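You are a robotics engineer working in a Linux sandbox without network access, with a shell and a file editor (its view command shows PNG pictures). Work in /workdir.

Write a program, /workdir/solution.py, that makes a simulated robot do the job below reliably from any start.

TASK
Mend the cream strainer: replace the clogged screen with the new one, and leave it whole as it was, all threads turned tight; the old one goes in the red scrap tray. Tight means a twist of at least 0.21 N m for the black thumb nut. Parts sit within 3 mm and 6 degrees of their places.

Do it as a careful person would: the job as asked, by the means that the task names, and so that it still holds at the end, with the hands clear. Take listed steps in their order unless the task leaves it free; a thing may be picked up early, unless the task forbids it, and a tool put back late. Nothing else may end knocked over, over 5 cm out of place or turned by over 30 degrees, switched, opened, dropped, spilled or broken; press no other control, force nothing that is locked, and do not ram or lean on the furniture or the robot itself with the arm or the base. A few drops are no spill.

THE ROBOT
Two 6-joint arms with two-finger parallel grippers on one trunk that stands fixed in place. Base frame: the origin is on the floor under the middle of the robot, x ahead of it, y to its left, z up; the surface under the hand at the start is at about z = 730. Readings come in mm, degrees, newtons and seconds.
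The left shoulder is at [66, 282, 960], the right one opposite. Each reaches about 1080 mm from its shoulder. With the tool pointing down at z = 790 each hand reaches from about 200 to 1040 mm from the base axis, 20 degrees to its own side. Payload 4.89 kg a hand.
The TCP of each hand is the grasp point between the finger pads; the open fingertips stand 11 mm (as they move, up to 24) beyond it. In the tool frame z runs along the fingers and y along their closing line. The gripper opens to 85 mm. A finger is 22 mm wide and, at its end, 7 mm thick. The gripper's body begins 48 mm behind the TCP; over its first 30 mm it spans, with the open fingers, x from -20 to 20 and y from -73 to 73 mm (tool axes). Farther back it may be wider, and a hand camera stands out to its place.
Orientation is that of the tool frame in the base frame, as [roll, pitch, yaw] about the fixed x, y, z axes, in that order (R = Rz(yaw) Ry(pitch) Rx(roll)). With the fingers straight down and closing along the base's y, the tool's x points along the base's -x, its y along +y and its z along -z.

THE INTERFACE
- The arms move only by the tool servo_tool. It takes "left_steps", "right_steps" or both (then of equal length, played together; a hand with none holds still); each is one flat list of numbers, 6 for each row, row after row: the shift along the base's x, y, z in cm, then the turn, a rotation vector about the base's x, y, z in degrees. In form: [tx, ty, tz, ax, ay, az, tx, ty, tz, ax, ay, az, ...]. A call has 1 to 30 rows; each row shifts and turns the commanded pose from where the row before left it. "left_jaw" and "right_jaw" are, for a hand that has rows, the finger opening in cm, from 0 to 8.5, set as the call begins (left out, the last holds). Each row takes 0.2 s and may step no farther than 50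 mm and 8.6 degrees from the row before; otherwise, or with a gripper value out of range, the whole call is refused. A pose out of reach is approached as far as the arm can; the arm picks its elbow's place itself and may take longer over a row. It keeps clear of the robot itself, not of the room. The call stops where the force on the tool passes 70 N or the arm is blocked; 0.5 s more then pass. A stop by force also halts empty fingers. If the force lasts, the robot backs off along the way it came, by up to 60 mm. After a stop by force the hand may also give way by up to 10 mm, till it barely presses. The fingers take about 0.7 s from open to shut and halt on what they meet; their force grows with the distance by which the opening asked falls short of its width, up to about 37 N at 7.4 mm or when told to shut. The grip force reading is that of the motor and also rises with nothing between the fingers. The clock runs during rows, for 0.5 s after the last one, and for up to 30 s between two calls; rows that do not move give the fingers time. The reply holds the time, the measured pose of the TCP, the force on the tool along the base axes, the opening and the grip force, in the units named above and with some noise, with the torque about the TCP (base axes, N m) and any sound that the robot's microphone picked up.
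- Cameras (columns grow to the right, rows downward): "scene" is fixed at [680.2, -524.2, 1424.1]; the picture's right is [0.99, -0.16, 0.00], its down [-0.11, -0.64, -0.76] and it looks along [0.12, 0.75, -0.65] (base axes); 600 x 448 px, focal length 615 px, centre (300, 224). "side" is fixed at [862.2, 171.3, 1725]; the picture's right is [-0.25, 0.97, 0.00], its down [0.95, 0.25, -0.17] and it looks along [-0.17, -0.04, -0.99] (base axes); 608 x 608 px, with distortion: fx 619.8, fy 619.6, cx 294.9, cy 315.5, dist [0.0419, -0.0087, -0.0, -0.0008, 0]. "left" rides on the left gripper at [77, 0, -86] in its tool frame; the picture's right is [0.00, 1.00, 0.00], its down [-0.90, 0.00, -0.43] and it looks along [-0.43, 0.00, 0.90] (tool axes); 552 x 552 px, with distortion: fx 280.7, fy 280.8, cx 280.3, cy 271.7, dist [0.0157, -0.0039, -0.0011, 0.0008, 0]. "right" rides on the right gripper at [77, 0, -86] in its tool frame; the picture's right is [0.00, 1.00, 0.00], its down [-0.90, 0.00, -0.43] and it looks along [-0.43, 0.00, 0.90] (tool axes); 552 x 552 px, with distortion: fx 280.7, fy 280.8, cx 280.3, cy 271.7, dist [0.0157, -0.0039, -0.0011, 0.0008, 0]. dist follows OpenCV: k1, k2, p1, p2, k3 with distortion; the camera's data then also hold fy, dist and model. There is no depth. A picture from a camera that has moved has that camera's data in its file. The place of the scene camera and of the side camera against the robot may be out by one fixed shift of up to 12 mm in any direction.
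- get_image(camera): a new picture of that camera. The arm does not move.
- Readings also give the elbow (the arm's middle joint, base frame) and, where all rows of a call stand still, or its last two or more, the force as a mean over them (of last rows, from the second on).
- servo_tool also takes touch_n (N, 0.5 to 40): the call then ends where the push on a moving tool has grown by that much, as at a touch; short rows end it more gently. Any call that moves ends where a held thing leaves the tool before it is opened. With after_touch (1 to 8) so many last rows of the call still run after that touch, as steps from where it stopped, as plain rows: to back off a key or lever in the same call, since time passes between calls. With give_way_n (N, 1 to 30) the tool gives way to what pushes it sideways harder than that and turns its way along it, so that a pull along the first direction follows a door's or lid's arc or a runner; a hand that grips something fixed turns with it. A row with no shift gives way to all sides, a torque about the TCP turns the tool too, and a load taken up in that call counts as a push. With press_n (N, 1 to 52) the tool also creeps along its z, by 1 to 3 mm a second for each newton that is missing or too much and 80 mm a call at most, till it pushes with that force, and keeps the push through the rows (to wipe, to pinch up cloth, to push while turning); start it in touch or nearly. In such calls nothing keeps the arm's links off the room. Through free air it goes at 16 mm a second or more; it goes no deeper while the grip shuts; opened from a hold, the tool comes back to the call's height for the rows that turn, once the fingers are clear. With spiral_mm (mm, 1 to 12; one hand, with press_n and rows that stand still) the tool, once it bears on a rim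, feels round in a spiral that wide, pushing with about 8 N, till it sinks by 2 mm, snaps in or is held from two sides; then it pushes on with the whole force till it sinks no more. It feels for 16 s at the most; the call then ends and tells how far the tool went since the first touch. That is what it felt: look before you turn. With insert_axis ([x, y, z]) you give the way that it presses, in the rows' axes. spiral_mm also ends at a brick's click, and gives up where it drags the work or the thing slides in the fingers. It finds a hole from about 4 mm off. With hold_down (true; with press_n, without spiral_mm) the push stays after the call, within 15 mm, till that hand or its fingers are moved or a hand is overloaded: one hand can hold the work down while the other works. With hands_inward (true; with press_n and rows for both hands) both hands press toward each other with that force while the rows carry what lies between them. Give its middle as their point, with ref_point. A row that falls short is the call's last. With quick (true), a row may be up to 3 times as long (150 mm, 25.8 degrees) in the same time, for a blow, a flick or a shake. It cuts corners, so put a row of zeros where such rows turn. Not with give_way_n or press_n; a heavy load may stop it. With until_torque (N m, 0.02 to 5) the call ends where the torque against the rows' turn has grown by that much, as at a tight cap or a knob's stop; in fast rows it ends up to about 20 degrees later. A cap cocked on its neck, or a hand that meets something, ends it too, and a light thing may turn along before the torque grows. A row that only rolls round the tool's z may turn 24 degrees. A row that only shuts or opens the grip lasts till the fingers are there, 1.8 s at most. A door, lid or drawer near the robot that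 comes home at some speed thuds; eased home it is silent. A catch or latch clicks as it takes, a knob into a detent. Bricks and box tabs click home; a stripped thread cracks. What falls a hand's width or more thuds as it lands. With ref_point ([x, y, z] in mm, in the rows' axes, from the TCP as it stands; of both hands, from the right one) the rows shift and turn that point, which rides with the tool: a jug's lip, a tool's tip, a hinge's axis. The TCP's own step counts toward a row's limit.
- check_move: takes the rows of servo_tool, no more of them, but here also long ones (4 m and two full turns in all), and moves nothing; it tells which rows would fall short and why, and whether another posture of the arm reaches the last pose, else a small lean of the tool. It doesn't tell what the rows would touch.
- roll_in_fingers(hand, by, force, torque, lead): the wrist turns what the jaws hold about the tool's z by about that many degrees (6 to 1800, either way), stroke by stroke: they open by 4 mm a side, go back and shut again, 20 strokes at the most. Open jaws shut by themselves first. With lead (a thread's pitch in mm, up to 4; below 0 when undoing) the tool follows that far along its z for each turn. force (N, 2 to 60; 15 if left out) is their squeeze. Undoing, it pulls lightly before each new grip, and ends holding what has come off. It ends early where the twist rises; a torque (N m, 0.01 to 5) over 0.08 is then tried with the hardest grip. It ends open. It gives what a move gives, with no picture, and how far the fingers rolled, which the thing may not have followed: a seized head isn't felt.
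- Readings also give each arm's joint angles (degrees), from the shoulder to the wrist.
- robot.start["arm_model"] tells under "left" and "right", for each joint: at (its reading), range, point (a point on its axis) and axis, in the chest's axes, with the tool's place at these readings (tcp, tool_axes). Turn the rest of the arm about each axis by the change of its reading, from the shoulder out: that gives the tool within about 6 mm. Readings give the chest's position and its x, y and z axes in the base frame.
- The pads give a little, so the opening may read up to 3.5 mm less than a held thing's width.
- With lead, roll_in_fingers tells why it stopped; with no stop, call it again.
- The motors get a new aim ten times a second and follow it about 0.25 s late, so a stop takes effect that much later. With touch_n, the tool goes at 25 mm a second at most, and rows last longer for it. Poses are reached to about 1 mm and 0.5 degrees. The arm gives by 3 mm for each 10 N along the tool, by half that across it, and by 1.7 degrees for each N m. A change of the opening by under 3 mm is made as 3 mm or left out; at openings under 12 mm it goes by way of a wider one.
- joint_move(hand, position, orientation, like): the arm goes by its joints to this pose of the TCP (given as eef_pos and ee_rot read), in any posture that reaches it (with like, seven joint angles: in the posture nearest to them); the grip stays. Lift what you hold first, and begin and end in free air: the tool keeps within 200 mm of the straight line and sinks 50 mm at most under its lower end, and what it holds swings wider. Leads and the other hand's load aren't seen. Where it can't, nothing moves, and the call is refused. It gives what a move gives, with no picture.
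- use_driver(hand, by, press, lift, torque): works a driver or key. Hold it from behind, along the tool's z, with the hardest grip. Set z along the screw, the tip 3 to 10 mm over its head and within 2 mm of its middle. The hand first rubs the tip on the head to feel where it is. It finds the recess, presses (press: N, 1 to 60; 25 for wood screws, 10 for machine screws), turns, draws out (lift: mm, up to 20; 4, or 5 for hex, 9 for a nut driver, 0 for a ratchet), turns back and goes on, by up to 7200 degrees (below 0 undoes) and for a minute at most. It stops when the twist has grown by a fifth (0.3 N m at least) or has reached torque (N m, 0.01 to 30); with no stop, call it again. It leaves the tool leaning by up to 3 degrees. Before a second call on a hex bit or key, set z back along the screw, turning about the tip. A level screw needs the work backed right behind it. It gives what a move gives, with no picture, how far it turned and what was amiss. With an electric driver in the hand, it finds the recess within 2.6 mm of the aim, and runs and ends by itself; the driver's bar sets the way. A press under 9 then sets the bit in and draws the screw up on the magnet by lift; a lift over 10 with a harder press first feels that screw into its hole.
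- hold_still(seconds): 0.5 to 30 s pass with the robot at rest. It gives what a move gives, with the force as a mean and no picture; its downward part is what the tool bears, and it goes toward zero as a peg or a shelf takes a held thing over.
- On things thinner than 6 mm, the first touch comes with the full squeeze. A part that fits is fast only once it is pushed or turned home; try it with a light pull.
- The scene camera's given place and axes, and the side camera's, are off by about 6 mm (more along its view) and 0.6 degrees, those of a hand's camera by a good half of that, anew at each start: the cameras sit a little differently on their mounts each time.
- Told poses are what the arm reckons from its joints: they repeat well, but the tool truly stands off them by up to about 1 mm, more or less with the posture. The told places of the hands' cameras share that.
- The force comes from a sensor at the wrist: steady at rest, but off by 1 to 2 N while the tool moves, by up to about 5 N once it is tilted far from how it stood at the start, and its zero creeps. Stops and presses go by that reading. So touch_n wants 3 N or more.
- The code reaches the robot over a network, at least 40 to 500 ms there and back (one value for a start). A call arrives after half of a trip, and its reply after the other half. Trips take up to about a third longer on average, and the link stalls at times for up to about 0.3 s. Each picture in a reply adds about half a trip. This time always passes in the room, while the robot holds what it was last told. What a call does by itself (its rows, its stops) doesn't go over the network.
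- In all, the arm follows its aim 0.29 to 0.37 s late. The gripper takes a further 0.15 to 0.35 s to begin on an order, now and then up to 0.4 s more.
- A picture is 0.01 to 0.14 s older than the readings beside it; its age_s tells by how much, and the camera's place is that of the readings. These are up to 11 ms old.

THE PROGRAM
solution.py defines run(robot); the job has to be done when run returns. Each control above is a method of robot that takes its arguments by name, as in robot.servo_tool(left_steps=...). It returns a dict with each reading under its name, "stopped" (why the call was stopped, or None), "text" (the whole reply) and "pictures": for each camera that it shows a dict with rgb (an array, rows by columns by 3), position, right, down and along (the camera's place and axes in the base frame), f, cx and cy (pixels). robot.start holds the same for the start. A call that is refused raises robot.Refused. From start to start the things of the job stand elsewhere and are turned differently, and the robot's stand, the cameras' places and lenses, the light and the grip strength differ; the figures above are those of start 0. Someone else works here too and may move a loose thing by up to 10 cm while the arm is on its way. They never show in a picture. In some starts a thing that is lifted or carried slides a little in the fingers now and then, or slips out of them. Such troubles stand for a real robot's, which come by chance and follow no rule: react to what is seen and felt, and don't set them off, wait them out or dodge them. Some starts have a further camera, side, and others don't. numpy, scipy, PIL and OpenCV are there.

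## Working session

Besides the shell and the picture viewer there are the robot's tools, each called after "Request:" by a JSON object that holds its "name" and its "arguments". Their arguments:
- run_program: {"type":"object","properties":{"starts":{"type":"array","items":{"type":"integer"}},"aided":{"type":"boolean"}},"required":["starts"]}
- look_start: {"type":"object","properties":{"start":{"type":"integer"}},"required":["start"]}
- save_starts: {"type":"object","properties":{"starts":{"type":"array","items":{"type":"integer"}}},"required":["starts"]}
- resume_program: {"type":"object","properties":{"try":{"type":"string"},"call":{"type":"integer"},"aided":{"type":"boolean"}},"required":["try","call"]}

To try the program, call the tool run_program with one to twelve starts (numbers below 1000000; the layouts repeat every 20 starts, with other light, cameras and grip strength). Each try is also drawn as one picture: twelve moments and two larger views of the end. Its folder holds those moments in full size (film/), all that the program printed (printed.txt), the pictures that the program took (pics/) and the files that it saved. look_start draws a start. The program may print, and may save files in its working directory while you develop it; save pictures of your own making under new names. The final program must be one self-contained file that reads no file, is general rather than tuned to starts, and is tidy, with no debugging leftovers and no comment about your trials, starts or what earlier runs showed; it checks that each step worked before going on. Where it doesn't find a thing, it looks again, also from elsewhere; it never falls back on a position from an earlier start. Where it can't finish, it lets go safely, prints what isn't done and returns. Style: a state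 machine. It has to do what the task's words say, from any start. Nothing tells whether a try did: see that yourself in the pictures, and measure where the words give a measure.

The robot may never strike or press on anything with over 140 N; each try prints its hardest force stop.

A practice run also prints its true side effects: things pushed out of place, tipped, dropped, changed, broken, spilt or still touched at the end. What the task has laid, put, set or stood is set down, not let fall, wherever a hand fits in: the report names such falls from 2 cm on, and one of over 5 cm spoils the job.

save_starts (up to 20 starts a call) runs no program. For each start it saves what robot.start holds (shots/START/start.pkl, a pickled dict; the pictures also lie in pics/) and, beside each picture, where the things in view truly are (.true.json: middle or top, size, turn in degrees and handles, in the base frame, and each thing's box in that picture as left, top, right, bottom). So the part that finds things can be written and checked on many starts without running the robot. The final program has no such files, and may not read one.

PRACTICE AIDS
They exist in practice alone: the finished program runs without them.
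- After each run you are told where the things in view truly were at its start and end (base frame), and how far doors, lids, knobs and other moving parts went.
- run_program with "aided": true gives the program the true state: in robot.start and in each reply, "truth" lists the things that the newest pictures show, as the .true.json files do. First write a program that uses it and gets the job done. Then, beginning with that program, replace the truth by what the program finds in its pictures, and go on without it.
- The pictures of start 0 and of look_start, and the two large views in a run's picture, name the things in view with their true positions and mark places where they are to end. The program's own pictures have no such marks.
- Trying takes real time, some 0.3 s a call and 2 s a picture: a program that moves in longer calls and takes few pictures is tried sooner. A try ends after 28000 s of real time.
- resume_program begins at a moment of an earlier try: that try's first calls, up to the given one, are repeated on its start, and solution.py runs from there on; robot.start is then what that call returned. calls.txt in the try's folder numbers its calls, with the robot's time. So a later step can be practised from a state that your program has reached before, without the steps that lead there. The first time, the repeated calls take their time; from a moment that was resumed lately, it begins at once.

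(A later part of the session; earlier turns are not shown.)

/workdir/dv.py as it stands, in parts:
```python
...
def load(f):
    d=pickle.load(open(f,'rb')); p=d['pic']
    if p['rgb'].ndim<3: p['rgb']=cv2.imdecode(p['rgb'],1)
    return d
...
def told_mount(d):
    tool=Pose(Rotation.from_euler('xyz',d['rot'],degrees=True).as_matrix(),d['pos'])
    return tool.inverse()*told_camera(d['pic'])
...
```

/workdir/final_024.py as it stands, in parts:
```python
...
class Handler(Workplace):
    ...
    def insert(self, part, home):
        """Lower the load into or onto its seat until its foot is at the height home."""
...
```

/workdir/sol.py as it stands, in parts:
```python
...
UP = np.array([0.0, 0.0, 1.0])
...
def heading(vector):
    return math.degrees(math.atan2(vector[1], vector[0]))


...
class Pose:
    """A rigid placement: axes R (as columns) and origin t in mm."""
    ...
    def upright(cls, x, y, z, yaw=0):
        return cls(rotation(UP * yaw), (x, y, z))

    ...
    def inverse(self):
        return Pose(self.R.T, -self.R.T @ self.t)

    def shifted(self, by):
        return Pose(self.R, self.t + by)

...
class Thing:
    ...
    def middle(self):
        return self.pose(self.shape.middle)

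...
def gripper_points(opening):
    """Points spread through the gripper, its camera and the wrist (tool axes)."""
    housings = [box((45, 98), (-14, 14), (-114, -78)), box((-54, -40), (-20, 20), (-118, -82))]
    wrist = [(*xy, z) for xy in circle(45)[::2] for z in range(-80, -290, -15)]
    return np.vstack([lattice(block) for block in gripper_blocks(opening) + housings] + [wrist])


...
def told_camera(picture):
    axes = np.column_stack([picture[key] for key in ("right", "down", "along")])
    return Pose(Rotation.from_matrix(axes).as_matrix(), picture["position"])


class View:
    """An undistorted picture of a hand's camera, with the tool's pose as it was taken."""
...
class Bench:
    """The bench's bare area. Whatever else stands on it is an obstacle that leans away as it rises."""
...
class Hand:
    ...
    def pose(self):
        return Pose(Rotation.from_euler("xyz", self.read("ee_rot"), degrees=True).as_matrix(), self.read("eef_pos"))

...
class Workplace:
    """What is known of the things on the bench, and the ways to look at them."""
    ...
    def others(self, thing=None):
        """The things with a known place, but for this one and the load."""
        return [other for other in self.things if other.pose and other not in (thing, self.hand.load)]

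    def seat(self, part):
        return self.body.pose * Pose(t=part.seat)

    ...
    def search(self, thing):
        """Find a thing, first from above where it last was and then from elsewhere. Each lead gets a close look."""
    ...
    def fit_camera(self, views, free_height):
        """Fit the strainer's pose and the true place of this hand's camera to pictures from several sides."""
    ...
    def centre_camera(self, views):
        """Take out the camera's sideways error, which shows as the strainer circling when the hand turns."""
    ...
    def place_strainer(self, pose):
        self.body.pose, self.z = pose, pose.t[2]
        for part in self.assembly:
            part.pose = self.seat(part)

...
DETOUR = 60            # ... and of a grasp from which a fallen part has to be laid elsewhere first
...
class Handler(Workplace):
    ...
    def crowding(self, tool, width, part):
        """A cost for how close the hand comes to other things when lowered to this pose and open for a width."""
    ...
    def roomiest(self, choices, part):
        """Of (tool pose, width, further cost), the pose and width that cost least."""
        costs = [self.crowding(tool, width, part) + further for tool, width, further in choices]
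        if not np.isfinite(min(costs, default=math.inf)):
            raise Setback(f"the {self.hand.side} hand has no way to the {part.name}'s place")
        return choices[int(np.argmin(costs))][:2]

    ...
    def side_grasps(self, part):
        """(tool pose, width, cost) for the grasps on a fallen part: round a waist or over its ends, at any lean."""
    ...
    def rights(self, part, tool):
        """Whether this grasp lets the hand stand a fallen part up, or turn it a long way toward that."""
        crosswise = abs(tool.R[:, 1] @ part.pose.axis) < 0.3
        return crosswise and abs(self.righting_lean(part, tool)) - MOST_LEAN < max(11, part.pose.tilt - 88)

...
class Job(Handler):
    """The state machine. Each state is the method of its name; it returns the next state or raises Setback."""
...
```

Request:
{"name": "run_program", "arguments": {"starts": [502,506,507,509,510,515,517,519,520,523,528,531]}}

```text
start 502: the program ran to its end; ended at 847 s after 382 calls; force stops 0; side effects: none; picture: runs/026_start502/film.png
truly, at the start (base frame, mm): new screen middle [600.0, 32.0, 765.0], turned 19.0 degrees; strainer cover middle [750.0, -45.0, 825.0], turned -90.0 degrees; black thumb nut middle [750.0, 13.0, 832.0], turned -90.0 degrees; black thumb nut middle [750.0, -103.0, 832.0], turned -90.0 degrees; scrap top [698.0, -173.0, 734.0], turned -24.0 degrees; red scrap tray middle [698.0, -173.0, 745.0], turned -24.0 degrees; pink mould sleeve middle [700.0, -430.0, 752.0], turned -90.0 degrees; blue mould sleeve middle [750.0, -430.0, 752.0], turned -90.0 degrees; filling plate middle [615.0, -463.0, 737.0], turned -90.0 degrees; blue mould sleeve middle [700.0, -480.0, 752.0], turned -90.0 degrees; blue eye shadow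 middle [665.0, 304.0, 734.0], turned -90.0 degrees; dial thermometer middle [799.0, -481.0, 763.0], turned -90.0 degrees; pink mould sleeve middle [750.0, -480.0, 752.0], turned -90.0 degrees; grey eye shadow middle [665.0, 361.0, 734.0], turned -90.0 degrees; sleeve rack middle [750.0, -480.0, 741.0], turned -90.0 degrees; pink mould sleeve middle [700.0, -530.0, 752.0], turned -90.0 degrees
truly, at the end (base frame, mm): new screen middle [750.0, -45.0, 787.0], turned 108.0 degrees; strainer cover middle [750.0, -45.0, 825.0], turned -90.0 degrees; black thumb nut middle [750.0, 13.0, 832.0], turned -65.0 degrees; black thumb nut middle [750.0, -103.0, 832.0], turned 75.0 degrees; clogged screen middle [697.0, -172.0, 769.0], turned -90.0 degrees; scrap top [698.0, -173.0, 734.0], turned -24.0 degrees; filling plate middle [615.0, -463.0, 737.0], turned -90.0 degrees; gold eye shadow middle [665.0, 418.0, 734.0], turned -90.0 degrees; pink eye shadow middle [665.0, 475.0, 734.0], turned -90.0 degrees; grey eye shadow middle [665.0, 361.0, 734.0], turned -90.0 degrees; pink mould sleeve middle [700.0, -430.0, 752.0], turned -90.0 degrees; blue mould sleeve middle [700.0, -480.0, 752.0], turned -90.0 degrees; blue eye shadow middle [665.0, 304.0, 734.0], turned -90.0 degrees; pink mould sleeve middle [700.0, -530.0, 752.0], turned -90.0 degrees; black eye shadow middle [727.0, 418.0, 734.0], turned -90.0 degrees; blue mould sleeve middle [750.0, -430.0, 752.0], turned -90.0 degrees
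The second thumb nut is tight: it bore 0.35 N m.
The first thumb nut is tight: it bore 0.38 N m.
The strainer is mended, and the clogged screen is in the scrap tray.

start 506: the program ran to its end; ended at 1108 s after 396 calls; force stops 0; side effects: none; picture: runs/026_start506/film.png
truly, at the start (base frame, mm): new screen middle [651.0, -87.0, 765.0], turned 119.0 degrees; strainer cover middle [700.0, 55.0, 825.0], turned -90.0 degrees; black thumb nut middle [700.0, 113.0, 832.0], turned -90.0 degrees; black thumb nut middle [700.0, -3.0, 832.0], turned -90.0 degrees; scrap top [760.0, -145.0, 734.0], turned -90.0 degrees; brown eye shadow middle [677.0, 404.0, 734.0], turned -90.0 degrees; blue eye shadow middle [615.0, 404.0, 734.0], turned -90.0 degrees; green eye shadow middle [739.0, 404.0, 734.0], turned -90.0 degrees; cream eye shadow middle [677.0, 461.0, 734.0], turned -90.0 degrees; grey eye shadow middle [615.0, 461.0, 734.0], turned -90.0 degrees; pink mould sleeve middle [650.0, -330.0, 752.0], turned -90.0 degrees; filling plate middle [565.0, -363.0, 737.0], turned -90.0 degrees; orange eye shadow middle [739.0, 461.0, 734.0], turned -90.0 degrees; blue mould sleeve middle [650.0, -380.0, 752.0], turned -90.0 degrees; black eye shadow middle [677.0, 518.0, 734.0], turned -90.0 degrees; gold eye shadow middle [615.0, 518.0, 734.0], turned -90.0 degrees
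truly, at the end (base frame, mm): new screen middle [700.0, 55.0, 787.0], turned 75.0 degrees; screen retainer middle [700.0, 55.0, 830.0], turned -71.0 degrees; strainer cover middle [614.0, 210.0, 747.0], turned -90.0 degrees; black thumb nut middle [596.0, 59.0, 748.0], turned 179.0 degrees; black thumb nut middle [812.0, 40.0, 748.0], turned -101.0 degrees; clogged screen middle [759.0, -144.0, 769.0], turned -110.0 degrees; scrap top [760.0, -145.0, 734.0], turned -90.0 degrees; filling plate middle [565.0, -363.0, 737.0], turned -90.0 degrees; blue eye shadow middle [615.0, 404.0, 734.0], turned -90.0 degrees; pink mould sleeve middle [650.0, -430.0, 752.0], turned -90.0 degrees; grey eye shadow middle [615.0, 461.0, 734.0], turned -90.0 degrees; blue mould sleeve middle [650.0, -380.0, 752.0], turned -90.0 degrees; pink mould sleeve middle [650.0, -330.0, 752.0], turned -90.0 degrees; gold eye shadow middle [615.0, 518.0, 734.0], turned -90.0 degrees; blue mould sleeve middle [700.0, -430.0, 752.0], turned -90.0 degrees; pink eye shadow middle [615.0, 575.0, 734.0], turned -90.0 degrees
Setback in 'fit the retainer': the retainer slipped out of the fingers
Setback in 'fit the retainer': the retainer is nowhere to be seen
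Not done: fit the retainer; fit the cover; screw on the thumb nuts; tighten the thumb nuts; inspect the work

start 507: the program ran to its end; ended at 1060 s after 392 calls; force stops 0; side effects: none; picture: runs/026_start507/film.png
truly, at the start (base frame, mm): new screen middle [810.0, -49.0, 765.0], turned 131.0 degrees; strainer cover middle [700.0, 5.0, 825.0], turned -90.0 degrees; black thumb nut middle [700.0, 63.0, 832.0], turned -90.0 degrees; black thumb nut middle [700.0, -53.0, 832.0], turned -90.0 degrees; scrap top [760.0, -195.0, 734.0], turned -90.0 degrees; dial thermometer middle [749.0, -431.0, 763.0], turned -90.0 degrees; pink mould sleeve middle [650.0, -380.0, 752.0], turned -90.0 degrees; blue mould sleeve middle [700.0, -380.0, 752.0], turned -90.0 degrees; blue mould sleeve middle [650.0, -430.0, 752.0], turned -90.0 degrees; pink mould sleeve middle [700.0, -430.0, 752.0], turned -90.0 degrees; sleeve rack middle [700.0, -430.0, 741.0], turned -90.0 degrees; pink mould sleeve middle [650.0, -480.0, 752.0], turned -90.0 degrees; blue mould sleeve middle [700.0, -480.0, 752.0], turned -90.0 degrees; filling plate middle [565.0, -413.0, 737.0], turned -90.0 degrees; blue eye shadow middle [615.0, 354.0, 734.0], turned -90.0 degrees; red scrap tray middle [760.0, -195.0, 745.0], turned -90.0 degrees
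truly, at the end (base frame, mm): new screen middle [700.0, 5.0, 787.0], turned -155.0 degrees; strainer cover middle [700.0, 5.0, 825.0], turned -90.0 degrees; black thumb nut middle [700.0, 63.0, 832.0], turned -21.0 degrees; black thumb nut middle [700.0, -53.0, 832.0], turned 173.0 degrees; clogged screen middle [760.0, -194.0, 769.0], turned -111.0 degrees; scrap top [760.0, -195.0, 734.0], turned -90.0 degrees; filling plate middle [565.0, -413.0, 737.0], turned -90.0 degrees; grey eye shadow middle [615.0, 411.0, 734.0], turned -90.0 degrees; blue mould sleeve middle [650.0, -430.0, 752.0], turned -90.0 degrees; pink mould sleeve middle [650.0, -380.0, 752.0], turned -90.0 degrees; gold eye shadow middle [615.0, 468.0, 734.0], turned -90.0 degrees; pink mould sleeve middle [650.0, -480.0, 752.0], turned -90.0 degrees; blue eye shadow middle [615.0, 354.0, 734.0], turned -90.0 degrees; pink eye shadow middle [615.0, 525.0, 734.0], turned -90.0 degrees; pink mould sleeve middle [700.0, -430.0, 752.0], turned -90.0 degrees; blue mould sleeve middle [700.0, -380.0, 752.0], turned -90.0 degrees
The second thumb nut is tight: it bore 0.46 N m.
The first thumb nut is tight: it bore 0.49 N m.
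The strainer is mended, and the clogged screen is in the scrap tray.

start 509: the program ran to its end; ended at 944 s after 402 calls; force stops 0; side effects: none; picture: runs/026_start509/film.png
truly, at the start (base frame, mm): new screen middle [741.0, 193.0, 765.0], turned -169.0 degrees; strainer cover middle [650.0, 5.0, 825.0], turned -90.0 degrees; black thumb nut middle [650.0, 63.0, 832.0], turned -90.0 degrees; black thumb nut middle [650.0, -53.0, 832.0], turned -90.0 degrees; scrap top [630.0, -151.0, 734.0], turned -153.0 degrees; red scrap tray middle [630.0, -151.0, 745.0], turned -153.0 degrees; blue eye shadow middle [565.0, 354.0, 734.0], turned -90.0 degrees; brown eye shadow middle [627.0, 354.0, 734.0], turned -90.0 degrees; grey eye shadow middle [565.0, 411.0, 734.0], turned -90.0 degrees; cream eye shadow middle [627.0, 411.0, 734.0], turned -90.0 degrees; green eye shadow middle [689.0, 354.0, 734.0], turned -90.0 degrees; pink mould sleeve middle [600.0, -380.0, 752.0], turned -90.0 degrees; gold eye shadow middle [565.0, 468.0, 734.0], turned -90.0 degrees; orange eye shadow middle [689.0, 411.0, 734.0], turned -90.0 degrees; black eye shadow middle [627.0, 468.0, 734.0], turned -90.0 degrees; blue mould sleeve middle [650.0, -380.0, 752.0], turned -90.0 degrees
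truly, at the end (base frame, mm): new screen middle [651.0, 5.0, 787.0], turned -104.0 degrees; strainer cover middle [650.0, 5.0, 825.0], turned -90.0 degrees; black thumb nut middle [650.0, 63.0, 832.0], turned -23.0 degrees; black thumb nut middle [650.0, -53.0, 832.0], turned 110.0 degrees; clogged screen middle [629.0, -151.0, 769.0], turned -90.0 degrees; scrap top [630.0, -151.0, 734.0], turned -153.0 degrees; filling plate middle [515.0, -413.0, 737.0], turned -90.0 degrees; blue mould sleeve middle [600.0, -430.0, 752.0], turned -90.0 degrees; pink mould sleeve middle [600.0, -380.0, 752.0], turned -90.0 degrees; grey eye shadow middle [565.0, 411.0, 734.0], turned -90.0 degrees; pink mould sleeve middle [600.0, -480.0, 752.0], turned -90.0 degrees; gold eye shadow middle [565.0, 468.0, 734.0], turned -90.0 degrees; blue eye shadow middle [565.0, 354.0, 734.0], turned -90.0 degrees; pink eye shadow middle [565.0, 525.0, 734.0], turned -90.0 degrees; pink mould sleeve middle [650.0, -430.0, 752.0], turned -90.0 degrees; blue mould sleeve middle [650.0, -380.0, 752.0], turned -90.0 degrees
Setback in 'fit the retainer': the retainer isn't where it was
The second thumb nut is tight: it bore 0.46 N m.
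The first thumb nut is tight: it bore 0.50 N m.
The strainer is mended, and the clogged screen is in the scrap tray.

start 510: the program ran to its end; ended at 884 s after 394 calls; force stops 0; side effects: none; picture: runs/026_start510/film.png
truly, at the start (base frame, mm): new screen middle [769.0, -17.0, 765.0], turned -140.0 degrees; strainer cover middle [650.0, 5.0, 825.0], turned -90.0 degrees; black thumb nut middle [650.0, 63.0, 832.0], turned -90.0 degrees; black thumb nut middle [650.0, -53.0, 832.0], turned -90.0 degrees; scrap top [710.0, -195.0, 734.0], turned -90.0 degrees; pink mould sleeve middle [600.0, -380.0, 752.0], turned -90.0 degrees; blue mould sleeve middle [650.0, -380.0, 752.0], turned -90.0 degrees; dial thermometer middle [699.0, -431.0, 763.0], turned -90.0 degrees; blue mould sleeve middle [600.0, -430.0, 752.0], turned -90.0 degrees; pink mould sleeve middle [650.0, -430.0, 752.0], turned -90.0 degrees; filling plate middle [515.0, -413.0, 737.0], turned -90.0 degrees; sleeve rack middle [650.0, -430.0, 741.0], turned -90.0 degrees; red scrap tray middle [710.0, -195.0, 745.0], turned -90.0 degrees; pink mould sleeve middle [600.0, -480.0, 752.0], turned -90.0 degrees; blue eye shadow middle [565.0, 354.0, 734.0], turned -90.0 degrees; blue mould sleeve middle [650.0, -480.0, 752.0], turned -90.0 degrees
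truly, at the end (base frame, mm): new screen middle [651.0, 5.0, 787.0], turned 162.0 degrees; strainer cover middle [651.0, 5.0, 825.0], turned -90.0 degrees; black thumb nut middle [650.0, 63.0, 832.0], turned -22.0 degrees; black thumb nut middle [650.0, -53.0, 832.0], turned 172.0 degrees; clogged screen middle [708.0, -194.0, 769.0], turned -110.0 degrees; scrap top [710.0, -195.0, 734.0], turned -90.0 degrees; filling plate middle [515.0, -413.0, 737.0], turned -90.0 degrees; blue mould sleeve middle [600.0, -430.0, 752.0], turned -90.0 degrees; pink mould sleeve middle [600.0, -380.0, 752.0], turned -90.0 degrees; pink mould sleeve middle [600.0, -480.0, 752.0], turned -90.0 degrees; pink mould sleeve middle [650.0, -430.0, 752.0], turned -90.0 degrees; blue mould sleeve middle [650.0, -380.0, 752.0], turned -90.0 degrees; blue mould sleeve middle [650.0, -480.0, 752.0], turned -90.0 degrees; dial thermometer middle [699.0, -431.0, 763.0], turned -90.0 degrees; sleeve rack middle [650.0, -430.0, 741.0], turned -90.0 degrees; drip pan middle [518.0, -665.0, 735.0], turned -90.0 degrees
The second thumb nut is tight: it bore 0.55 N m.
The first thumb nut is tight: it bore 0.51 N m.
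The strainer is mended, and the clogged screen is in the scrap tray.

start 515: the program ran to its end; ended at 880 s after 404 calls; force stops 0; side effects: none; picture: runs/026_start515/film.png
truly, at the start (base frame, mm): new screen middle [567.0, 186.0, 765.0], turned 72.0 degrees; strainer cover middle [650.0, 5.0, 825.0], turned -90.0 degrees; black thumb nut middle [650.0, 63.0, 832.0], turned -90.0 degrees; black thumb nut middle [650.0, -53.0, 832.0], turned -90.0 degrees; scrap top [647.0, -141.0, 734.0], turned -92.0 degrees; dial thermometer middle [699.0, -431.0, 763.0], turned -90.0 degrees; blue mould sleeve middle [650.0, -380.0, 752.0], turned -90.0 degrees; pink mould sleeve middle [600.0, -380.0, 752.0], turned -90.0 degrees; pink mould sleeve middle [650.0, -430.0, 752.0], turned -90.0 degrees; blue mould sleeve middle [600.0, -430.0, 752.0], turned -90.0 degrees; sleeve rack middle [650.0, -430.0, 741.0], turned -90.0 degrees; red scrap tray middle [647.0, -141.0, 745.0], turned -92.0 degrees; blue mould sleeve middle [650.0, -480.0, 752.0], turned -90.0 degrees; pink mould sleeve middle [600.0, -480.0, 752.0], turned -90.0 degrees; filling plate middle [515.0, -413.0, 737.0], turned -90.0 degrees; cream strainer leaflet middle [939.0, -92.0, 863.0], turned -74.0 degrees
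truly, at the end (base frame, mm): new screen middle [650.0, 4.0, 787.0], turned 146.0 degrees; strainer cover middle [650.0, 4.0, 825.0], turned -90.0 degrees; black thumb nut middle [650.0, 63.0, 832.0], turned -100.0 degrees; black thumb nut middle [650.0, -53.0, 832.0], turned 170.0 degrees; clogged screen middle [647.0, -143.0, 769.0], turned -90.0 degrees; scrap top [647.0, -141.0, 734.0], turned -92.0 degrees; filling plate middle [515.0, -413.0, 737.0], turned -90.0 degrees; blue mould sleeve middle [600.0, -430.0, 752.0], turned -90.0 degrees; pink mould sleeve middle [600.0, -380.0, 752.0], turned -90.0 degrees; grey eye shadow middle [565.0, 411.0, 734.0], turned -90.0 degrees; pink mould sleeve middle [600.0, -480.0, 752.0], turned -90.0 degrees; blue eye shadow middle [565.0, 354.0, 734.0], turned -90.0 degrees; pink mould sleeve middle [650.0, -430.0, 752.0], turned -90.0 degrees; blue mould sleeve middle [650.0, -380.0, 752.0], turned -90.0 degrees; blue mould sleeve middle [650.0, -480.0, 752.0], turned -90.0 degrees; dial thermometer middle [699.0, -431.0, 763.0], turned -90.0 degrees
The second thumb nut is tight: it bore 0.44 N m.
The first thumb nut is tight: it bore 0.26 N m.
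The strainer is mended, and the clogged screen is in the scrap tray.

start 517: the program ran to its end; ended at 860 s after 387 calls; force stops 0; side effects: none; picture: runs/026_start517/film.png
truly, at the start (base frame, mm): new screen middle [679.0, 314.0, 765.0], turned 88.0 degrees; strainer cover middle [700.0, 105.0, 825.0], turned -90.0 degrees; black thumb nut middle [700.0, 163.0, 832.0], turned -90.0 degrees; black thumb nut middle [700.0, 47.0, 832.0], turned -90.0 degrees; scrap top [745.0, -18.0, 734.0], turned 2.0 degrees; pink mould sleeve middle [650.0, -280.0, 752.0], turned -90.0 degrees; blue mould sleeve middle [700.0, -280.0, 752.0], turned -90.0 degrees; dial thermometer middle [749.0, -331.0, 763.0], turned -90.0 degrees; blue mould sleeve middle [650.0, -330.0, 752.0], turned -90.0 degrees; pink mould sleeve middle [700.0, -330.0, 752.0], turned -90.0 degrees; sleeve rack middle [700.0, -330.0, 741.0], turned -90.0 degrees; filling plate middle [565.0, -313.0, 737.0], turned -90.0 degrees; pink mould sleeve middle [650.0, -380.0, 752.0], turned -90.0 degrees; blue mould sleeve middle [700.0, -380.0, 752.0], turned -90.0 degrees; red scrap tray middle [745.0, -18.0, 745.0], turned 2.0 degrees; blue eye shadow middle [615.0, 454.0, 734.0], turned -90.0 degrees
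truly, at the end (base frame, mm): new screen middle [700.0, 106.0, 787.0], turned 145.0 degrees; strainer cover middle [700.0, 105.0, 825.0], turned -90.0 degrees; black thumb nut middle [700.0, 163.0, 832.0], turned -105.0 degrees; black thumb nut middle [700.0, 47.0, 832.0], turned 159.0 degrees; clogged screen middle [743.0, -17.0, 769.0], turned -90.0 degrees; scrap top [745.0, -18.0, 734.0], turned 2.0 degrees; filling plate middle [565.0, -313.0, 737.0], turned -90.0 degrees; pink mould sleeve middle [650.0, -380.0, 752.0], turned -90.0 degrees; blue eye shadow middle [615.0, 454.0, 734.0], turned -90.0 degrees; blue mould sleeve middle [650.0, -330.0, 752.0], turned -90.0 degrees; drip pan middle [568.0, -565.0, 735.0], turned -90.0 degrees; grey eye shadow middle [615.0, 511.0, 734.0], turned -90.0 degrees; pink mould sleeve middle [650.0, -280.0, 752.0], turned -90.0 degrees; gold eye shadow middle [615.0, 568.0, 734.0], turned -90.0 degrees; blue mould sleeve middle [700.0, -380.0, 752.0], turned -90.0 degrees; brown eye shadow middle [677.0, 454.0, 734.0], turned -90.0 degrees
The second thumb nut is tight: it bore 0.54 N m.
The first thumb nut is tight: it bore 0.66 N m.
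The strainer is mended, and the clogged screen is in the scrap tray.

start 519: the program ran to its end; ended at 1080 s after 403 calls; force stops 0; side effects: none; picture: runs/026_start519/film.png
truly, at the start (base frame, mm): new screen middle [666.0, 193.0, 765.0], turned -49.0 degrees; strainer cover middle [700.0, 55.0, 825.0], turned -90.0 degrees; black thumb nut middle [700.0, 113.0, 832.0], turned -90.0 degrees; black thumb nut middle [700.0, -3.0, 832.0], turned -90.0 degrees; scrap top [760.0, -145.0, 734.0], turned -90.0 degrees; blue eye shadow middle [615.0, 404.0, 734.0], turned -90.0 degrees; pink mould sleeve middle [650.0, -330.0, 752.0], turned -90.0 degrees; filling plate middle [565.0, -363.0, 737.0], turned -90.0 degrees; brown eye shadow middle [677.0, 404.0, 734.0], turned -90.0 degrees; blue mould sleeve middle [700.0, -330.0, 752.0], turned -90.0 degrees; blue mould sleeve middle [650.0, -380.0, 752.0], turned -90.0 degrees; grey eye shadow middle [615.0, 461.0, 734.0], turned -90.0 degrees
truly, at the end (base frame, mm): new screen middle [701.0, 55.0, 787.0], turned -109.0 degrees; strainer cover middle [700.0, 55.0, 825.0], turned -90.0 degrees; black thumb nut middle [700.0, 113.0, 832.0], turned -20.0 degrees; black thumb nut middle [700.0, -3.0, 832.0], turned 173.0 degrees; clogged screen middle [759.0, -144.0, 769.0], turned -110.0 degrees; scrap top [760.0, -145.0, 734.0], turned -90.0 degrees; filling plate middle [565.0, -363.0, 737.0], turned -90.0 degrees; pink mould sleeve middle [650.0, -430.0, 752.0], turned -90.0 degrees; blue eye shadow middle [615.0, 404.0, 734.0], turned -90.0 degrees; blue mould sleeve middle [650.0, -380.0, 752.0], turned -90.0 degrees; pink mould sleeve middle [650.0, -330.0, 752.0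], turned -90.0 degrees; blue mould sleeve middle [700.0, -430.0, 752.0], turned -90.0 degrees; pink mould sleeve middle [700.0, -380.0, 752.0], turned -90.0 degrees; brown eye shadow middle [677.0, 404.0, 734.0], turned -90.0 degrees; drip pan middle [568.0, -615.0, 735.0], turned -90.0 degrees; cream eye shadow middle [677.0, 461.0, 734.0], turned -90.0 degrees
The second thumb nut is tight: it bore 0.41 N m.
The first thumb nut is tight: it bore 0.55 N m.
The strainer is mended, and the clogged screen is in the scrap tray.

start 520: the program ran to its end; ended at 936 s after 412 calls; force stops 0; side effects: none; picture: runs/026_start520/film.png
truly, at the start (base frame, mm): new screen middle [797.0, 216.0, 765.0], turned -70.0 degrees; strainer cover middle [750.0, 105.0, 825.0], turned -90.0 degrees; black thumb nut middle [750.0, 163.0, 832.0], turned -90.0 degrees; black thumb nut middle [750.0, 47.0, 832.0], turned -90.0 degrees; scrap top [815.0, -17.0, 734.0], turned 4.0 degrees; pink mould sleeve middle [700.0, -280.0, 752.0], turned -90.0 degrees; filling plate middle [615.0, -313.0, 737.0], turned -90.0 degrees; blue eye shadow middle [665.0, 454.0, 734.0], turned -90.0 degrees; blue mould sleeve middle [750.0, -280.0, 752.0], turned -90.0 degrees; blue mould sleeve middle [700.0, -330.0, 752.0], turned -90.0 degrees; grey eye shadow middle [665.0, 511.0, 734.0], turned -90.0 degrees; brown eye shadow middle [727.0, 454.0, 734.0], turned -90.0 degrees; pink mould sleeve middle [750.0, -330.0, 752.0], turned -90.0 degrees; dial thermometer middle [799.0, -331.0, 763.0], turned -90.0 degrees; red scrap tray middle [815.0, -17.0, 745.0], turned 4.0 degrees; pink mould sleeve middle [700.0, -380.0, 752.0], turned -90.0 degrees
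truly, at the end (base frame, mm): new screen middle [750.0, 105.0, 787.0], turned -9.0 degrees; strainer cover middle [750.0, 105.0, 825.0], turned -90.0 degrees; black thumb nut middle [750.0, 163.0, 832.0], turned -122.0 degrees; black thumb nut middle [750.0, 47.0, 832.0], turned 170.0 degrees; clogged screen middle [814.0, -19.0, 769.0], turned -90.0 degrees; scrap top [815.0, -17.0, 734.0], turned 4.0 degrees; filling plate middle [615.0, -313.0, 737.0], turned -90.0 degrees; blue eye shadow middle [665.0, 454.0, 734.0], turned -90.0 degrees; drip pan middle [618.0, -565.0, 735.0], turned -90.0 degrees; pink mould sleeve middle [700.0, -380.0, 752.0], turned -90.0 degrees; grey eye shadow middle [665.0, 511.0, 734.0], turned -90.0 degrees; blue mould sleeve middle [700.0, -330.0, 752.0], turned -90.0 degrees; gold eye shadow middle [665.0, 568.0, 734.0], turned -90.0 degrees; pink mould sleeve middle [700.0, -280.0, 752.0], turned -90.0 degrees; brown eye shadow middle [727.0, 454.0, 734.0], turned -90.0 degrees; blue mould sleeve middle [750.0, -380.0, 752.0], turned -90.0 degrees
Setback in 'fit the retainer': the retainer isn't where it was
The second thumb nut is tight: it bore 0.39 N m.
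The first thumb nut is tight: it bore 0.70 N m.
The strainer is mended, and the clogged screen is in the scrap tray.

start 523: the program ran to its end; ended at 991 s after 410 calls; force stops 0; side effects: none; picture: runs/026_start523/film.png
truly, at the start (base frame, mm): new screen middle [510.0, 67.0, 765.0], turned -96.0 degrees; strainer cover middle [650.0, -45.0, 825.0], turned -90.0 degrees; black thumb nut middle [650.0, 13.0, 832.0], turned -90.0 degrees; black thumb nut middle [650.0, -103.0, 832.0], turned -90.0 degrees; scrap top [641.0, -167.0, 734.0], turned -177.0 degrees; dial thermometer middle [699.0, -481.0, 763.0], turned -90.0 degrees; blue mould sleeve middle [650.0, -430.0, 752.0], turned -90.0 degrees; pink mould sleeve middle [600.0, -430.0, 752.0], turned -90.0 degrees; pink mould sleeve middle [650.0, -480.0, 752.0], turned -90.0 degrees; blue mould sleeve middle [600.0, -480.0, 752.0], turned -90.0 degrees; sleeve rack middle [650.0, -480.0, 741.0], turned -90.0 degrees; red scrap tray middle [641.0, -167.0, 745.0], turned -177.0 degrees; blue mould sleeve middle [650.0, -530.0, 752.0], turned -90.0 degrees; pink mould sleeve middle [600.0, -530.0, 752.0], turned -90.0 degrees; filling plate middle [515.0, -463.0, 737.0], turned -90.0 degrees; blue eye shadow middle [565.0, 304.0, 734.0], turned -90.0 degrees
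truly, at the end (base frame, mm): new screen middle [651.0, -45.0, 787.0], turned -20.0 degrees; strainer cover middle [651.0, -45.0, 825.0], turned -90.0 degrees; black thumb nut middle [650.0, 13.0, 832.0], turned -101.0 degrees; black thumb nut middle [650.0, -103.0, 832.0], turned 108.0 degrees; clogged screen middle [640.0, -168.0, 769.0], turned -90.0 degrees; scrap top [641.0, -167.0, 734.0], turned -177.0 degrees; filling plate middle [515.0, -463.0, 737.0], turned -90.0 degrees; pink mould sleeve middle [600.0, -430.0, 752.0], turned -90.0 degrees; blue mould sleeve middle [600.0, -480.0, 752.0], turned -90.0 degrees; grey eye shadow middle [565.0, 361.0, 734.0], turned -90.0 degrees; pink mould sleeve middle [600.0, -530.0, 752.0], turned -90.0 degrees; blue eye shadow middle [565.0, 304.0, 734.0], turned -90.0 degrees; blue mould sleeve middle [650.0, -430.0, 752.0], turned -90.0 degrees; pink mould sleeve middle [650.0, -480.0, 752.0], turned -90.0 degrees; dial thermometer middle [699.0, -481.0, 763.0], turned -90.0 degrees; blue mould sleeve middle [650.0, -530.0, 752.0], turned -90.0 degrees
Setback in 'fit the cover': the cover slipped out of the fingers
The second thumb nut is tight: it bore 0.70 N m.
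The first thumb nut is tight: it bore 0.70 N m.
The strainer is mended, and the clogged screen is in the scrap tray.

start 528: the program ran to its end; ended at 852 s after 386 calls; force stops 0; side effects: none; picture: runs/026_start528/film.png
truly, at the start (base frame, mm): new screen middle [735.0, 221.0, 765.0], turned -48.0 degrees; strainer cover middle [700.0, -45.0, 825.0], turned -90.0 degrees; black thumb nut middle [700.0, 13.0, 832.0], turned -90.0 degrees; black thumb nut middle [700.0, -103.0, 832.0], turned -90.0 degrees; scrap top [672.0, -188.0, 734.0], turned 177.0 degrees; blue eye shadow middle [615.0, 304.0, 734.0], turned -90.0 degrees; pink mould sleeve middle [650.0, -430.0, 752.0], turned -90.0 degrees; red scrap tray middle [672.0, -188.0, 745.0], turned 177.0 degrees; grey eye shadow middle [615.0, 361.0, 734.0], turned -90.0 degrees; blue mould sleeve middle [700.0, -430.0, 752.0], turned -90.0 degrees; brown eye shadow middle [677.0, 304.0, 734.0], turned -90.0 degrees; blue mould sleeve middle [650.0, -480.0, 752.0], turned -90.0 degrees; dial thermometer middle [749.0, -481.0, 763.0], turned -90.0 degrees; filling plate middle [565.0, -463.0, 737.0], turned -90.0 degrees; cream eye shadow middle [677.0, 361.0, 734.0], turned -90.0 degrees; pink mould sleeve middle [700.0, -480.0, 752.0], turned -90.0 degrees
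truly, at the end (base frame, mm): new screen middle [700.0, -45.0, 787.0], turned 16.0 degrees; strainer cover middle [700.0, -46.0, 825.0], turned -90.0 degrees; black thumb nut middle [700.0, 13.0, 832.0], turned -98.0 degrees; black thumb nut middle [700.0, -103.0, 832.0], turned 169.0 degrees; clogged screen middle [671.0, -188.0, 769.0], turned -90.0 degrees; scrap top [672.0, -188.0, 734.0], turned 177.0 degrees; filling plate middle [565.0, -463.0, 737.0], turned -90.0 degrees; gold eye shadow middle [615.0, 418.0, 734.0], turned -90.0 degrees; pink mould sleeve middle [650.0, -430.0, 752.0], turned -90.0 degrees; pink eye shadow middle [615.0, 475.0, 734.0], turned -90.0 degrees; grey eye shadow middle [615.0, 361.0, 734.0], turned -90.0 degrees; blue mould sleeve middle [650.0, -480.0, 752.0], turned -90.0 degrees; pink mould sleeve middle [650.0, -530.0, 752.0], turned -90.0 degrees; blue eye shadow middle [615.0, 304.0, 734.0], turned -90.0 degrees; blue mould sleeve middle [700.0, -430.0, 752.0], turned -90.0 degrees; black eye shadow middle [677.0, 418.0, 734.0], turned -90.0 degrees
The second thumb nut is tight: it bore 0.50 N m.
The first thumb nut is tight: it bore 0.35 N m.
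The strainer is mended, and the clogged screen is in the scrap tray.

start 531: the program ran to its end; ended at 940 s after 394 calls; force stops 0; side effects: none; picture: runs/026_start531/film.png
truly, at the start (base frame, mm): new screen middle [725.0, 92.0, 765.0], turned 136.0 degrees; strainer cover middle [750.0, -45.0, 825.0], turned -90.0 degrees; black thumb nut middle [750.0, 13.0, 832.0], turned -90.0 degrees; black thumb nut middle [750.0, -103.0, 832.0], turned -90.0 degrees; scrap top [781.0, -178.0, 734.0], turned 22.0 degrees; blue eye shadow middle [665.0, 304.0, 734.0], turned -90.0 degrees; pink mould sleeve middle [700.0, -430.0, 752.0], turned -90.0 degrees; filling plate middle [615.0, -463.0, 737.0], turned -90.0 degrees; brown eye shadow middle [727.0, 304.0, 734.0], turned -90.0 degrees; grey eye shadow middle [665.0, 361.0, 734.0], turned -90.0 degrees; blue mould sleeve middle [700.0, -480.0, 752.0], turned -90.0 degrees; cream eye shadow middle [727.0, 361.0, 734.0], turned -90.0 degrees; blue mould sleeve middle [750.0, -430.0, 752.0], turned -90.0 degrees; green eye shadow middle [789.0, 304.0, 734.0], turned -90.0 degrees; gold eye shadow middle [665.0, 418.0, 734.0], turned -90.0 degrees; red scrap tray middle [781.0, -178.0, 745.0], turned 22.0 degrees
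truly, at the end (base frame, mm): new screen middle [750.0, -45.0, 787.0], turned 78.0 degrees; strainer cover middle [750.0, -45.0, 825.0], turned -90.0 degrees; black thumb nut middle [750.0, 13.0, 832.0], turned -24.0 degrees; black thumb nut middle [750.0, -103.0, 832.0], turned -178.0 degrees; clogged screen middle [780.0, -178.0, 769.0], turned -90.0 degrees; scrap top [781.0, -178.0, 734.0], turned 22.0 degrees; filling plate middle [615.0, -463.0, 737.0], turned -90.0 degrees; gold eye shadow middle [665.0, 418.0, 734.0], turned -90.0 degrees; pink mould sleeve middle [700.0, -430.0, 752.0], turned -90.0 degrees; pink eye shadow middle [665.0, 475.0, 734.0], turned -90.0 degrees; grey eye shadow middle [665.0, 361.0, 734.0], turned -90.0 degrees; blue mould sleeve middle [700.0, -480.0, 752.0], turned -90.0 degrees; blue eye shadow middle [665.0, 304.0, 734.0], turned -90.0 degrees; pink mould sleeve middle [700.0, -530.0, 752.0], turned -90.0 degrees; blue mould sleeve middle [750.0, -430.0, 752.0], turned -90.0 degrees; black eye shadow middle [727.0, 418.0, 734.0], turned -90.0 degrees
The second thumb nut is tight: it bore 0.51 N m.
The first thumb nut is tight: it bore 0.56 N m.
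The strainer is mended, and the clogged screen is in the scrap tray.
```

```bash
cd /workdir; cat > pv.py <<'E'
import glob,cv2,numpy as np,json,sys
def pics(run):
    fs=sorted(f for f in glob.glob(f'/workdir/runs/{run}/pics/*.png') if not f.split('/')[-1].startswith('000'))
    calls=[int(l.split()[0]) for l in open(f'/workdir/runs/{run}/calls.txt') if 'get_image' in l]
    return dict(zip(calls,fs))
def crop(f,point,size,out=320,label=''):
    j=json.load(open(f[:-4]+'.json')); im=cv2.imread(f); d=np.array(point)-j['position']
    u=np.array([d@j['right'],d@j['down']])/(d@j['along'])*j['f']+(j['cx'],j['cy'])
    c=np.clip(u,size/2,552-size/2).astype(int)
    im=cv2.resize(im[c[1]-size//2:c[1]+size//2,c[0]-size//2:c[0]+size//2],(out,out),interpolation=cv2.INTER_CUBIC)
    cv2.putText(im,f"{label} {np.round(j['position']).astype(int).tolist()}",(4,14),0,.45,(0,255,0),1); return im
def sheet(ims,n=4):
    while len(ims)%n: ims.append(ims[0]*0)
    cv2.imwrite('/workdir/tmp/a.png',np.vstack([np.hstack(ims[i:i+n]) for i in range(0,len(ims),n)]))
E
awk '{t=$2; if (t-p>12) printf "%s:%d ", $1, t-p; p=t}' runs/026_start506/calls.txt; echo; python3 - <<'E'
import sys; sys.path.insert(0,'/workdir')
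from pv import *
P=pics('026_start506'); ks=[k for k in P if 205<=k<=262]; print(ks)
sheet([crop(P[k],(700,55,825),130,label=k) for k in ks[:16]])
E
```

```text
6:22 35:27 41:32 231:24 255:26 275:26 305:28 325:25 339:29 353:21 384:20 
[205, 209, 212, 214, 216, 226, 228, 230, 232, 234, 236, 238, 240, 242, 244, 246, 248, 250, 252, 254, 257, 259, 261]
```

View /workdir/tmp/a.png

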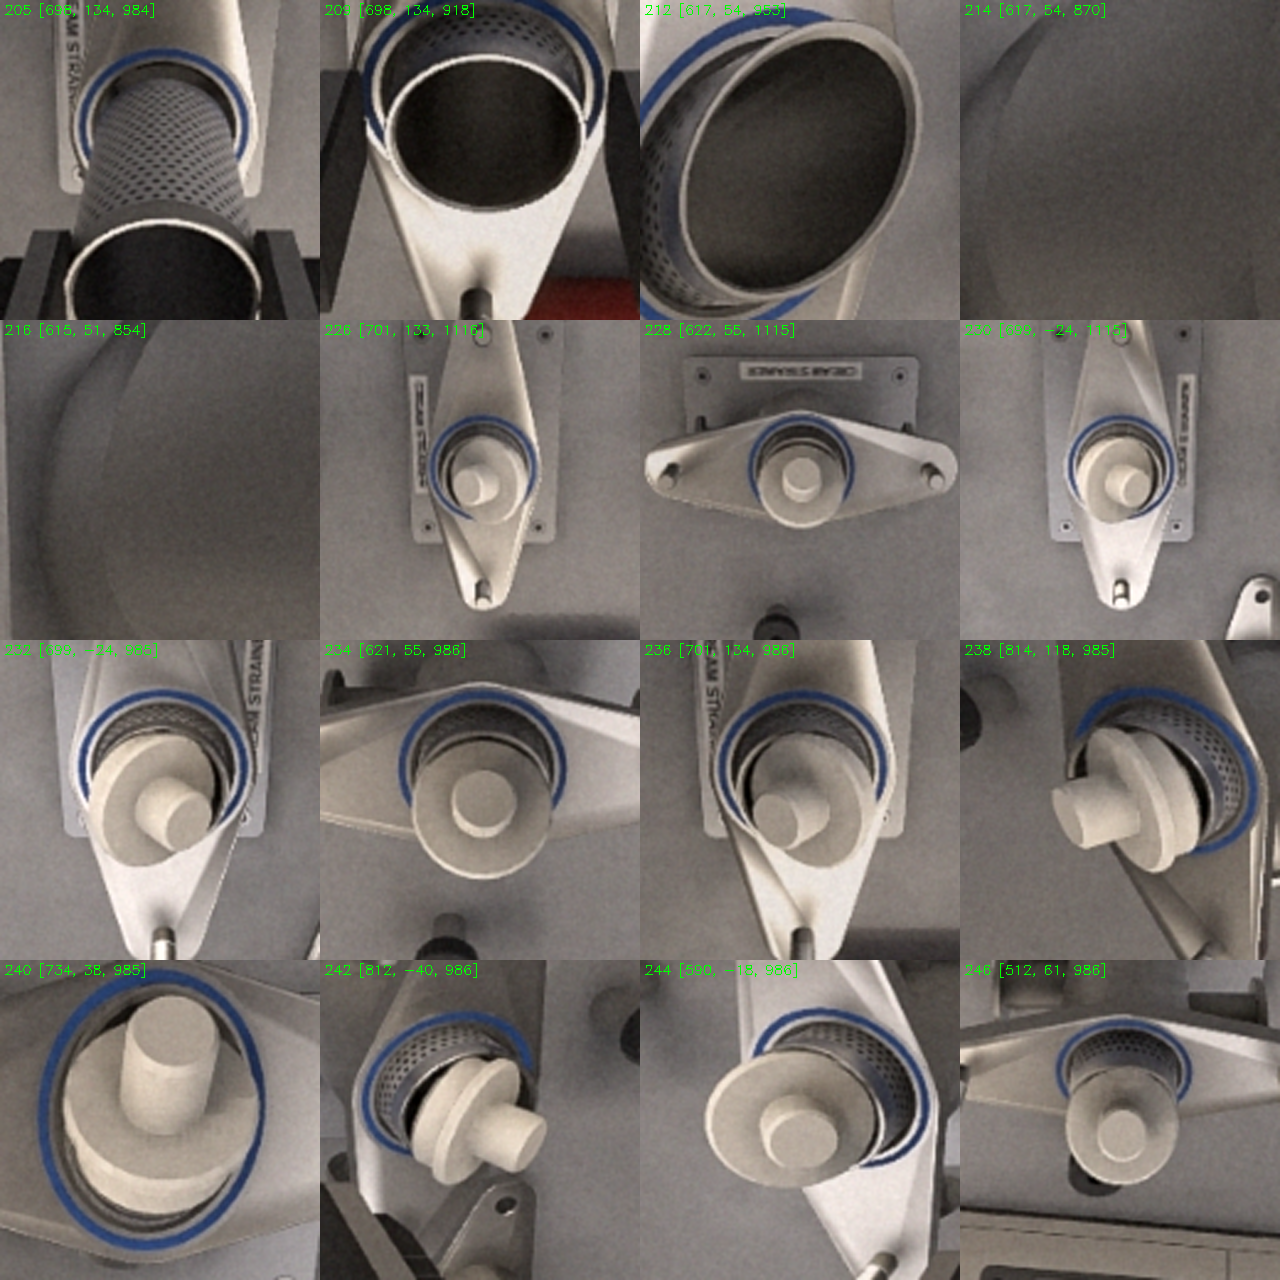

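```bash
cd /workdir && cat rs.py x2.py; cat > t21.py <<'E'
# offline replay of an unaided run's pictures
import sys,time,pickle; from pv import *; from sol import *
import sol
run='026_start506'; P=pics(run); ks=sorted(P)
def pic(f):
    j=json.load(open(f[:-4]+'.json')); j['rgb']=cv2.imread(f)[:,:,::-1]; return j
class R: Refused=KeyError
r=R(); r.start=pickle.load(open('shots/506/start.pkl','rb')); job=Job(r); H={h.side:h for h in job.hands}
def V(k,opening=85):
    h=H['left' if 'left' in P[k] else 'right']; p=pic(P[k]); v=View(p,told_camera(p)*h.told_mount.inverse(),h.mount,opening,h.bench_colour); h.bench_colour=v.bench_colour; return v
job.place_strainer(Pose.upright(700,55,730,90)); V(ks[0]); job.survey_views=[]
for side,kk in (('right',ks[2:8]),('left',ks[8:14])):
    job.hand=H[side]; vs=[V(k) for k in kk]; job.centre_camera(vs[:3]); job.fit_camera(vs[:3],False); job.fit_camera(vs,False); job.survey_views=vs+job.survey_views
job.tray.pose=Pose.upright(760,-145,730,90); job.bench=Bench(job.survey_views,job.body.pose,job.others())
job.cover.pose=Pose.upright(614,210,730,90); job.nuts[0].pose=Pose.upright(596,59,730); job.nuts[1].pose=Pose.upright(812,40,730); job.old_screen.pose=Pose.upright(759,-144,734); job.new_screen.pose=job.seat(job.new_screen)
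job.retainer.pose=job.seat(job.retainer).shifted(UP*15)
shots=iter([(226,228,230),(232,234,236)])
job.use=lambda h:None
job.look_round=lambda place,height:[V(k) for k in next(shots)]
f0=Workplace.sightings
def s(self,thing,*a):
    t=time.time(); f=f0(self,thing,*a); print(round(time.time()-t),'s',[(round(float(x),2),p(thing.shape.middle).round().tolist(),round(p.tilt),round(heading(p.axis))) for x,p in f[:4]]); return f
Workplace.sightings=s
try: job.search(job.retainer); print('found',job.retainer.middle.round(1),round(job.retainer.pose.tilt))
except StopIteration: print('not found in the first close look')
else:
    part=job.retainer; g=[(t,w,c+DETOUR*(not job.rights(part,t))) for t,w,c in job.side_grasps(part)]
    t,w=job.roomiest(g,part); print('grasp',t.t.round(1),'lean',round(180-t.tilt),'w',w,'crowd',round(job.crowding(t,w,part)),'rights',job.rights(part,t),'lowest',t(gripper_points(37))[:,2].min().round(1),'of',len(g))
E
```

```text
# ---- resume harness (dev)
def restore(job, run, n, step):
    def ld(k):
        d = _pk.load(open(f'/workdir/runs/{run}/v{k:03d}.pkl', 'rb')); d['pic']['rgb'] = cv2.imdecode(d['pic']['rgb'], 1); return d
    ds = [ld(k) for k in range(n + 1)]
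    for h in job.hands:
        d = [d for d in ds if d['hand'] == h.side][-1]
        h.mount = Pose(*d['mount']); h.bench_colour = d['colour']; h.strainer = Pose(*d['things']['strainer'])
        if d is ds[-1]: job.hand = h
    def things(d):
        for t in job.things:
            if t.name in d['things']: t.pose = Pose(*d['things'][t.name])
    H = {h.side: h for h in job.hands}
    things(ds[14]); job.z = job.body.pose.t[2]
    views = [View(d['pic'], Pose(*d['tool']), H[d['hand']].mount, d['opening'], d['colour']) for d in ds[8:14] + ds[2:8]]
    for v, k in zip(views, [*range(8, 14), *range(2, 8)]): v.n = -k
    job.survey_views = views
    job.bench = Bench(views, job.body.pose, job.others())
    things(ds[-1]); job.step = step
def drop(job, part, place, height=125, yaw=0, lean=0, shove=(0, 0, 0)):
    """let the held part fall"""
    h = job.hand
    job.travel(Pose(pointing_down(yaw), (*place, job.z + height + part.hold)))
    h.move(Pose(pointing_down(yaw, lean), (*place, job.z + height + part.hold)))
    part.pose = h.pose * h.in_hand; h.load = None
    h.play([np.r_[np.array(shove, float), 0, 0, 0]] * 5, jaw=85); h.play([STILL] * 10)
    _log('DROPPED', part.name)
def retrying(job, f):
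    """run f with the job's recovery"""
    for _ in range(3):
        try:
            job.recover(); return f()
        except (Setback, job.robot.Refused) as e: job.note(e); job.setbacks[job.step] = 0
    _log('GIVE UP')
START = 0
def DEV(job):
    restore(job, '010_start0', 32, State.FIT_NEW_SCREEN)
    part = job.new_screen; S = job.body.middle[:2]
    for place, lean, h in ((S + (75, 40), 8, 110), (S + (-30, -25), 0, 115), (S + (25, 5), 0, 115), (S + (-55, 10), -8, 115)):
        _log('STATE TEST', part.name)
        retrying(job, lambda: job.fetch(part, job.body.middle))
        if not job.hand.load: continue
        drop(job, part, place, height=h, lean=lean)
        job.lost = [part]
        retrying(job, job.fit_new_screen)
```

Request:
{"name": "save_starts", "arguments": {"starts": [506]}}

```text
shots/506: start.pkl, pics/000_scene.true.json, pics/000_right.true.json, pics/000_left.true.json, pics/000_side.true.json
```

```bash
cd /workdir && python3 t21.py
```

```text
21 s [(0.68, [700.0, 55.0, 825.0], 0, 0), (0.64, [701.0, 54.0, 829.0], 49, 160), (0.64, [699.0, 55.0, 827.0], 0, 0), (0.63, [699.0, 55.0, 828.0], 0, 0)]
9 s [(0.55, [700.0, 55.0, 825.0], 0, 0), (0.54, [700.0, 55.0, 825.0], 0, 0), (0.49, [700.0, 55.0, 827.0], 0, 0), (0.48, [700.0, 55.0, 827.0], 0, 0)]
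not found in the first close look
```

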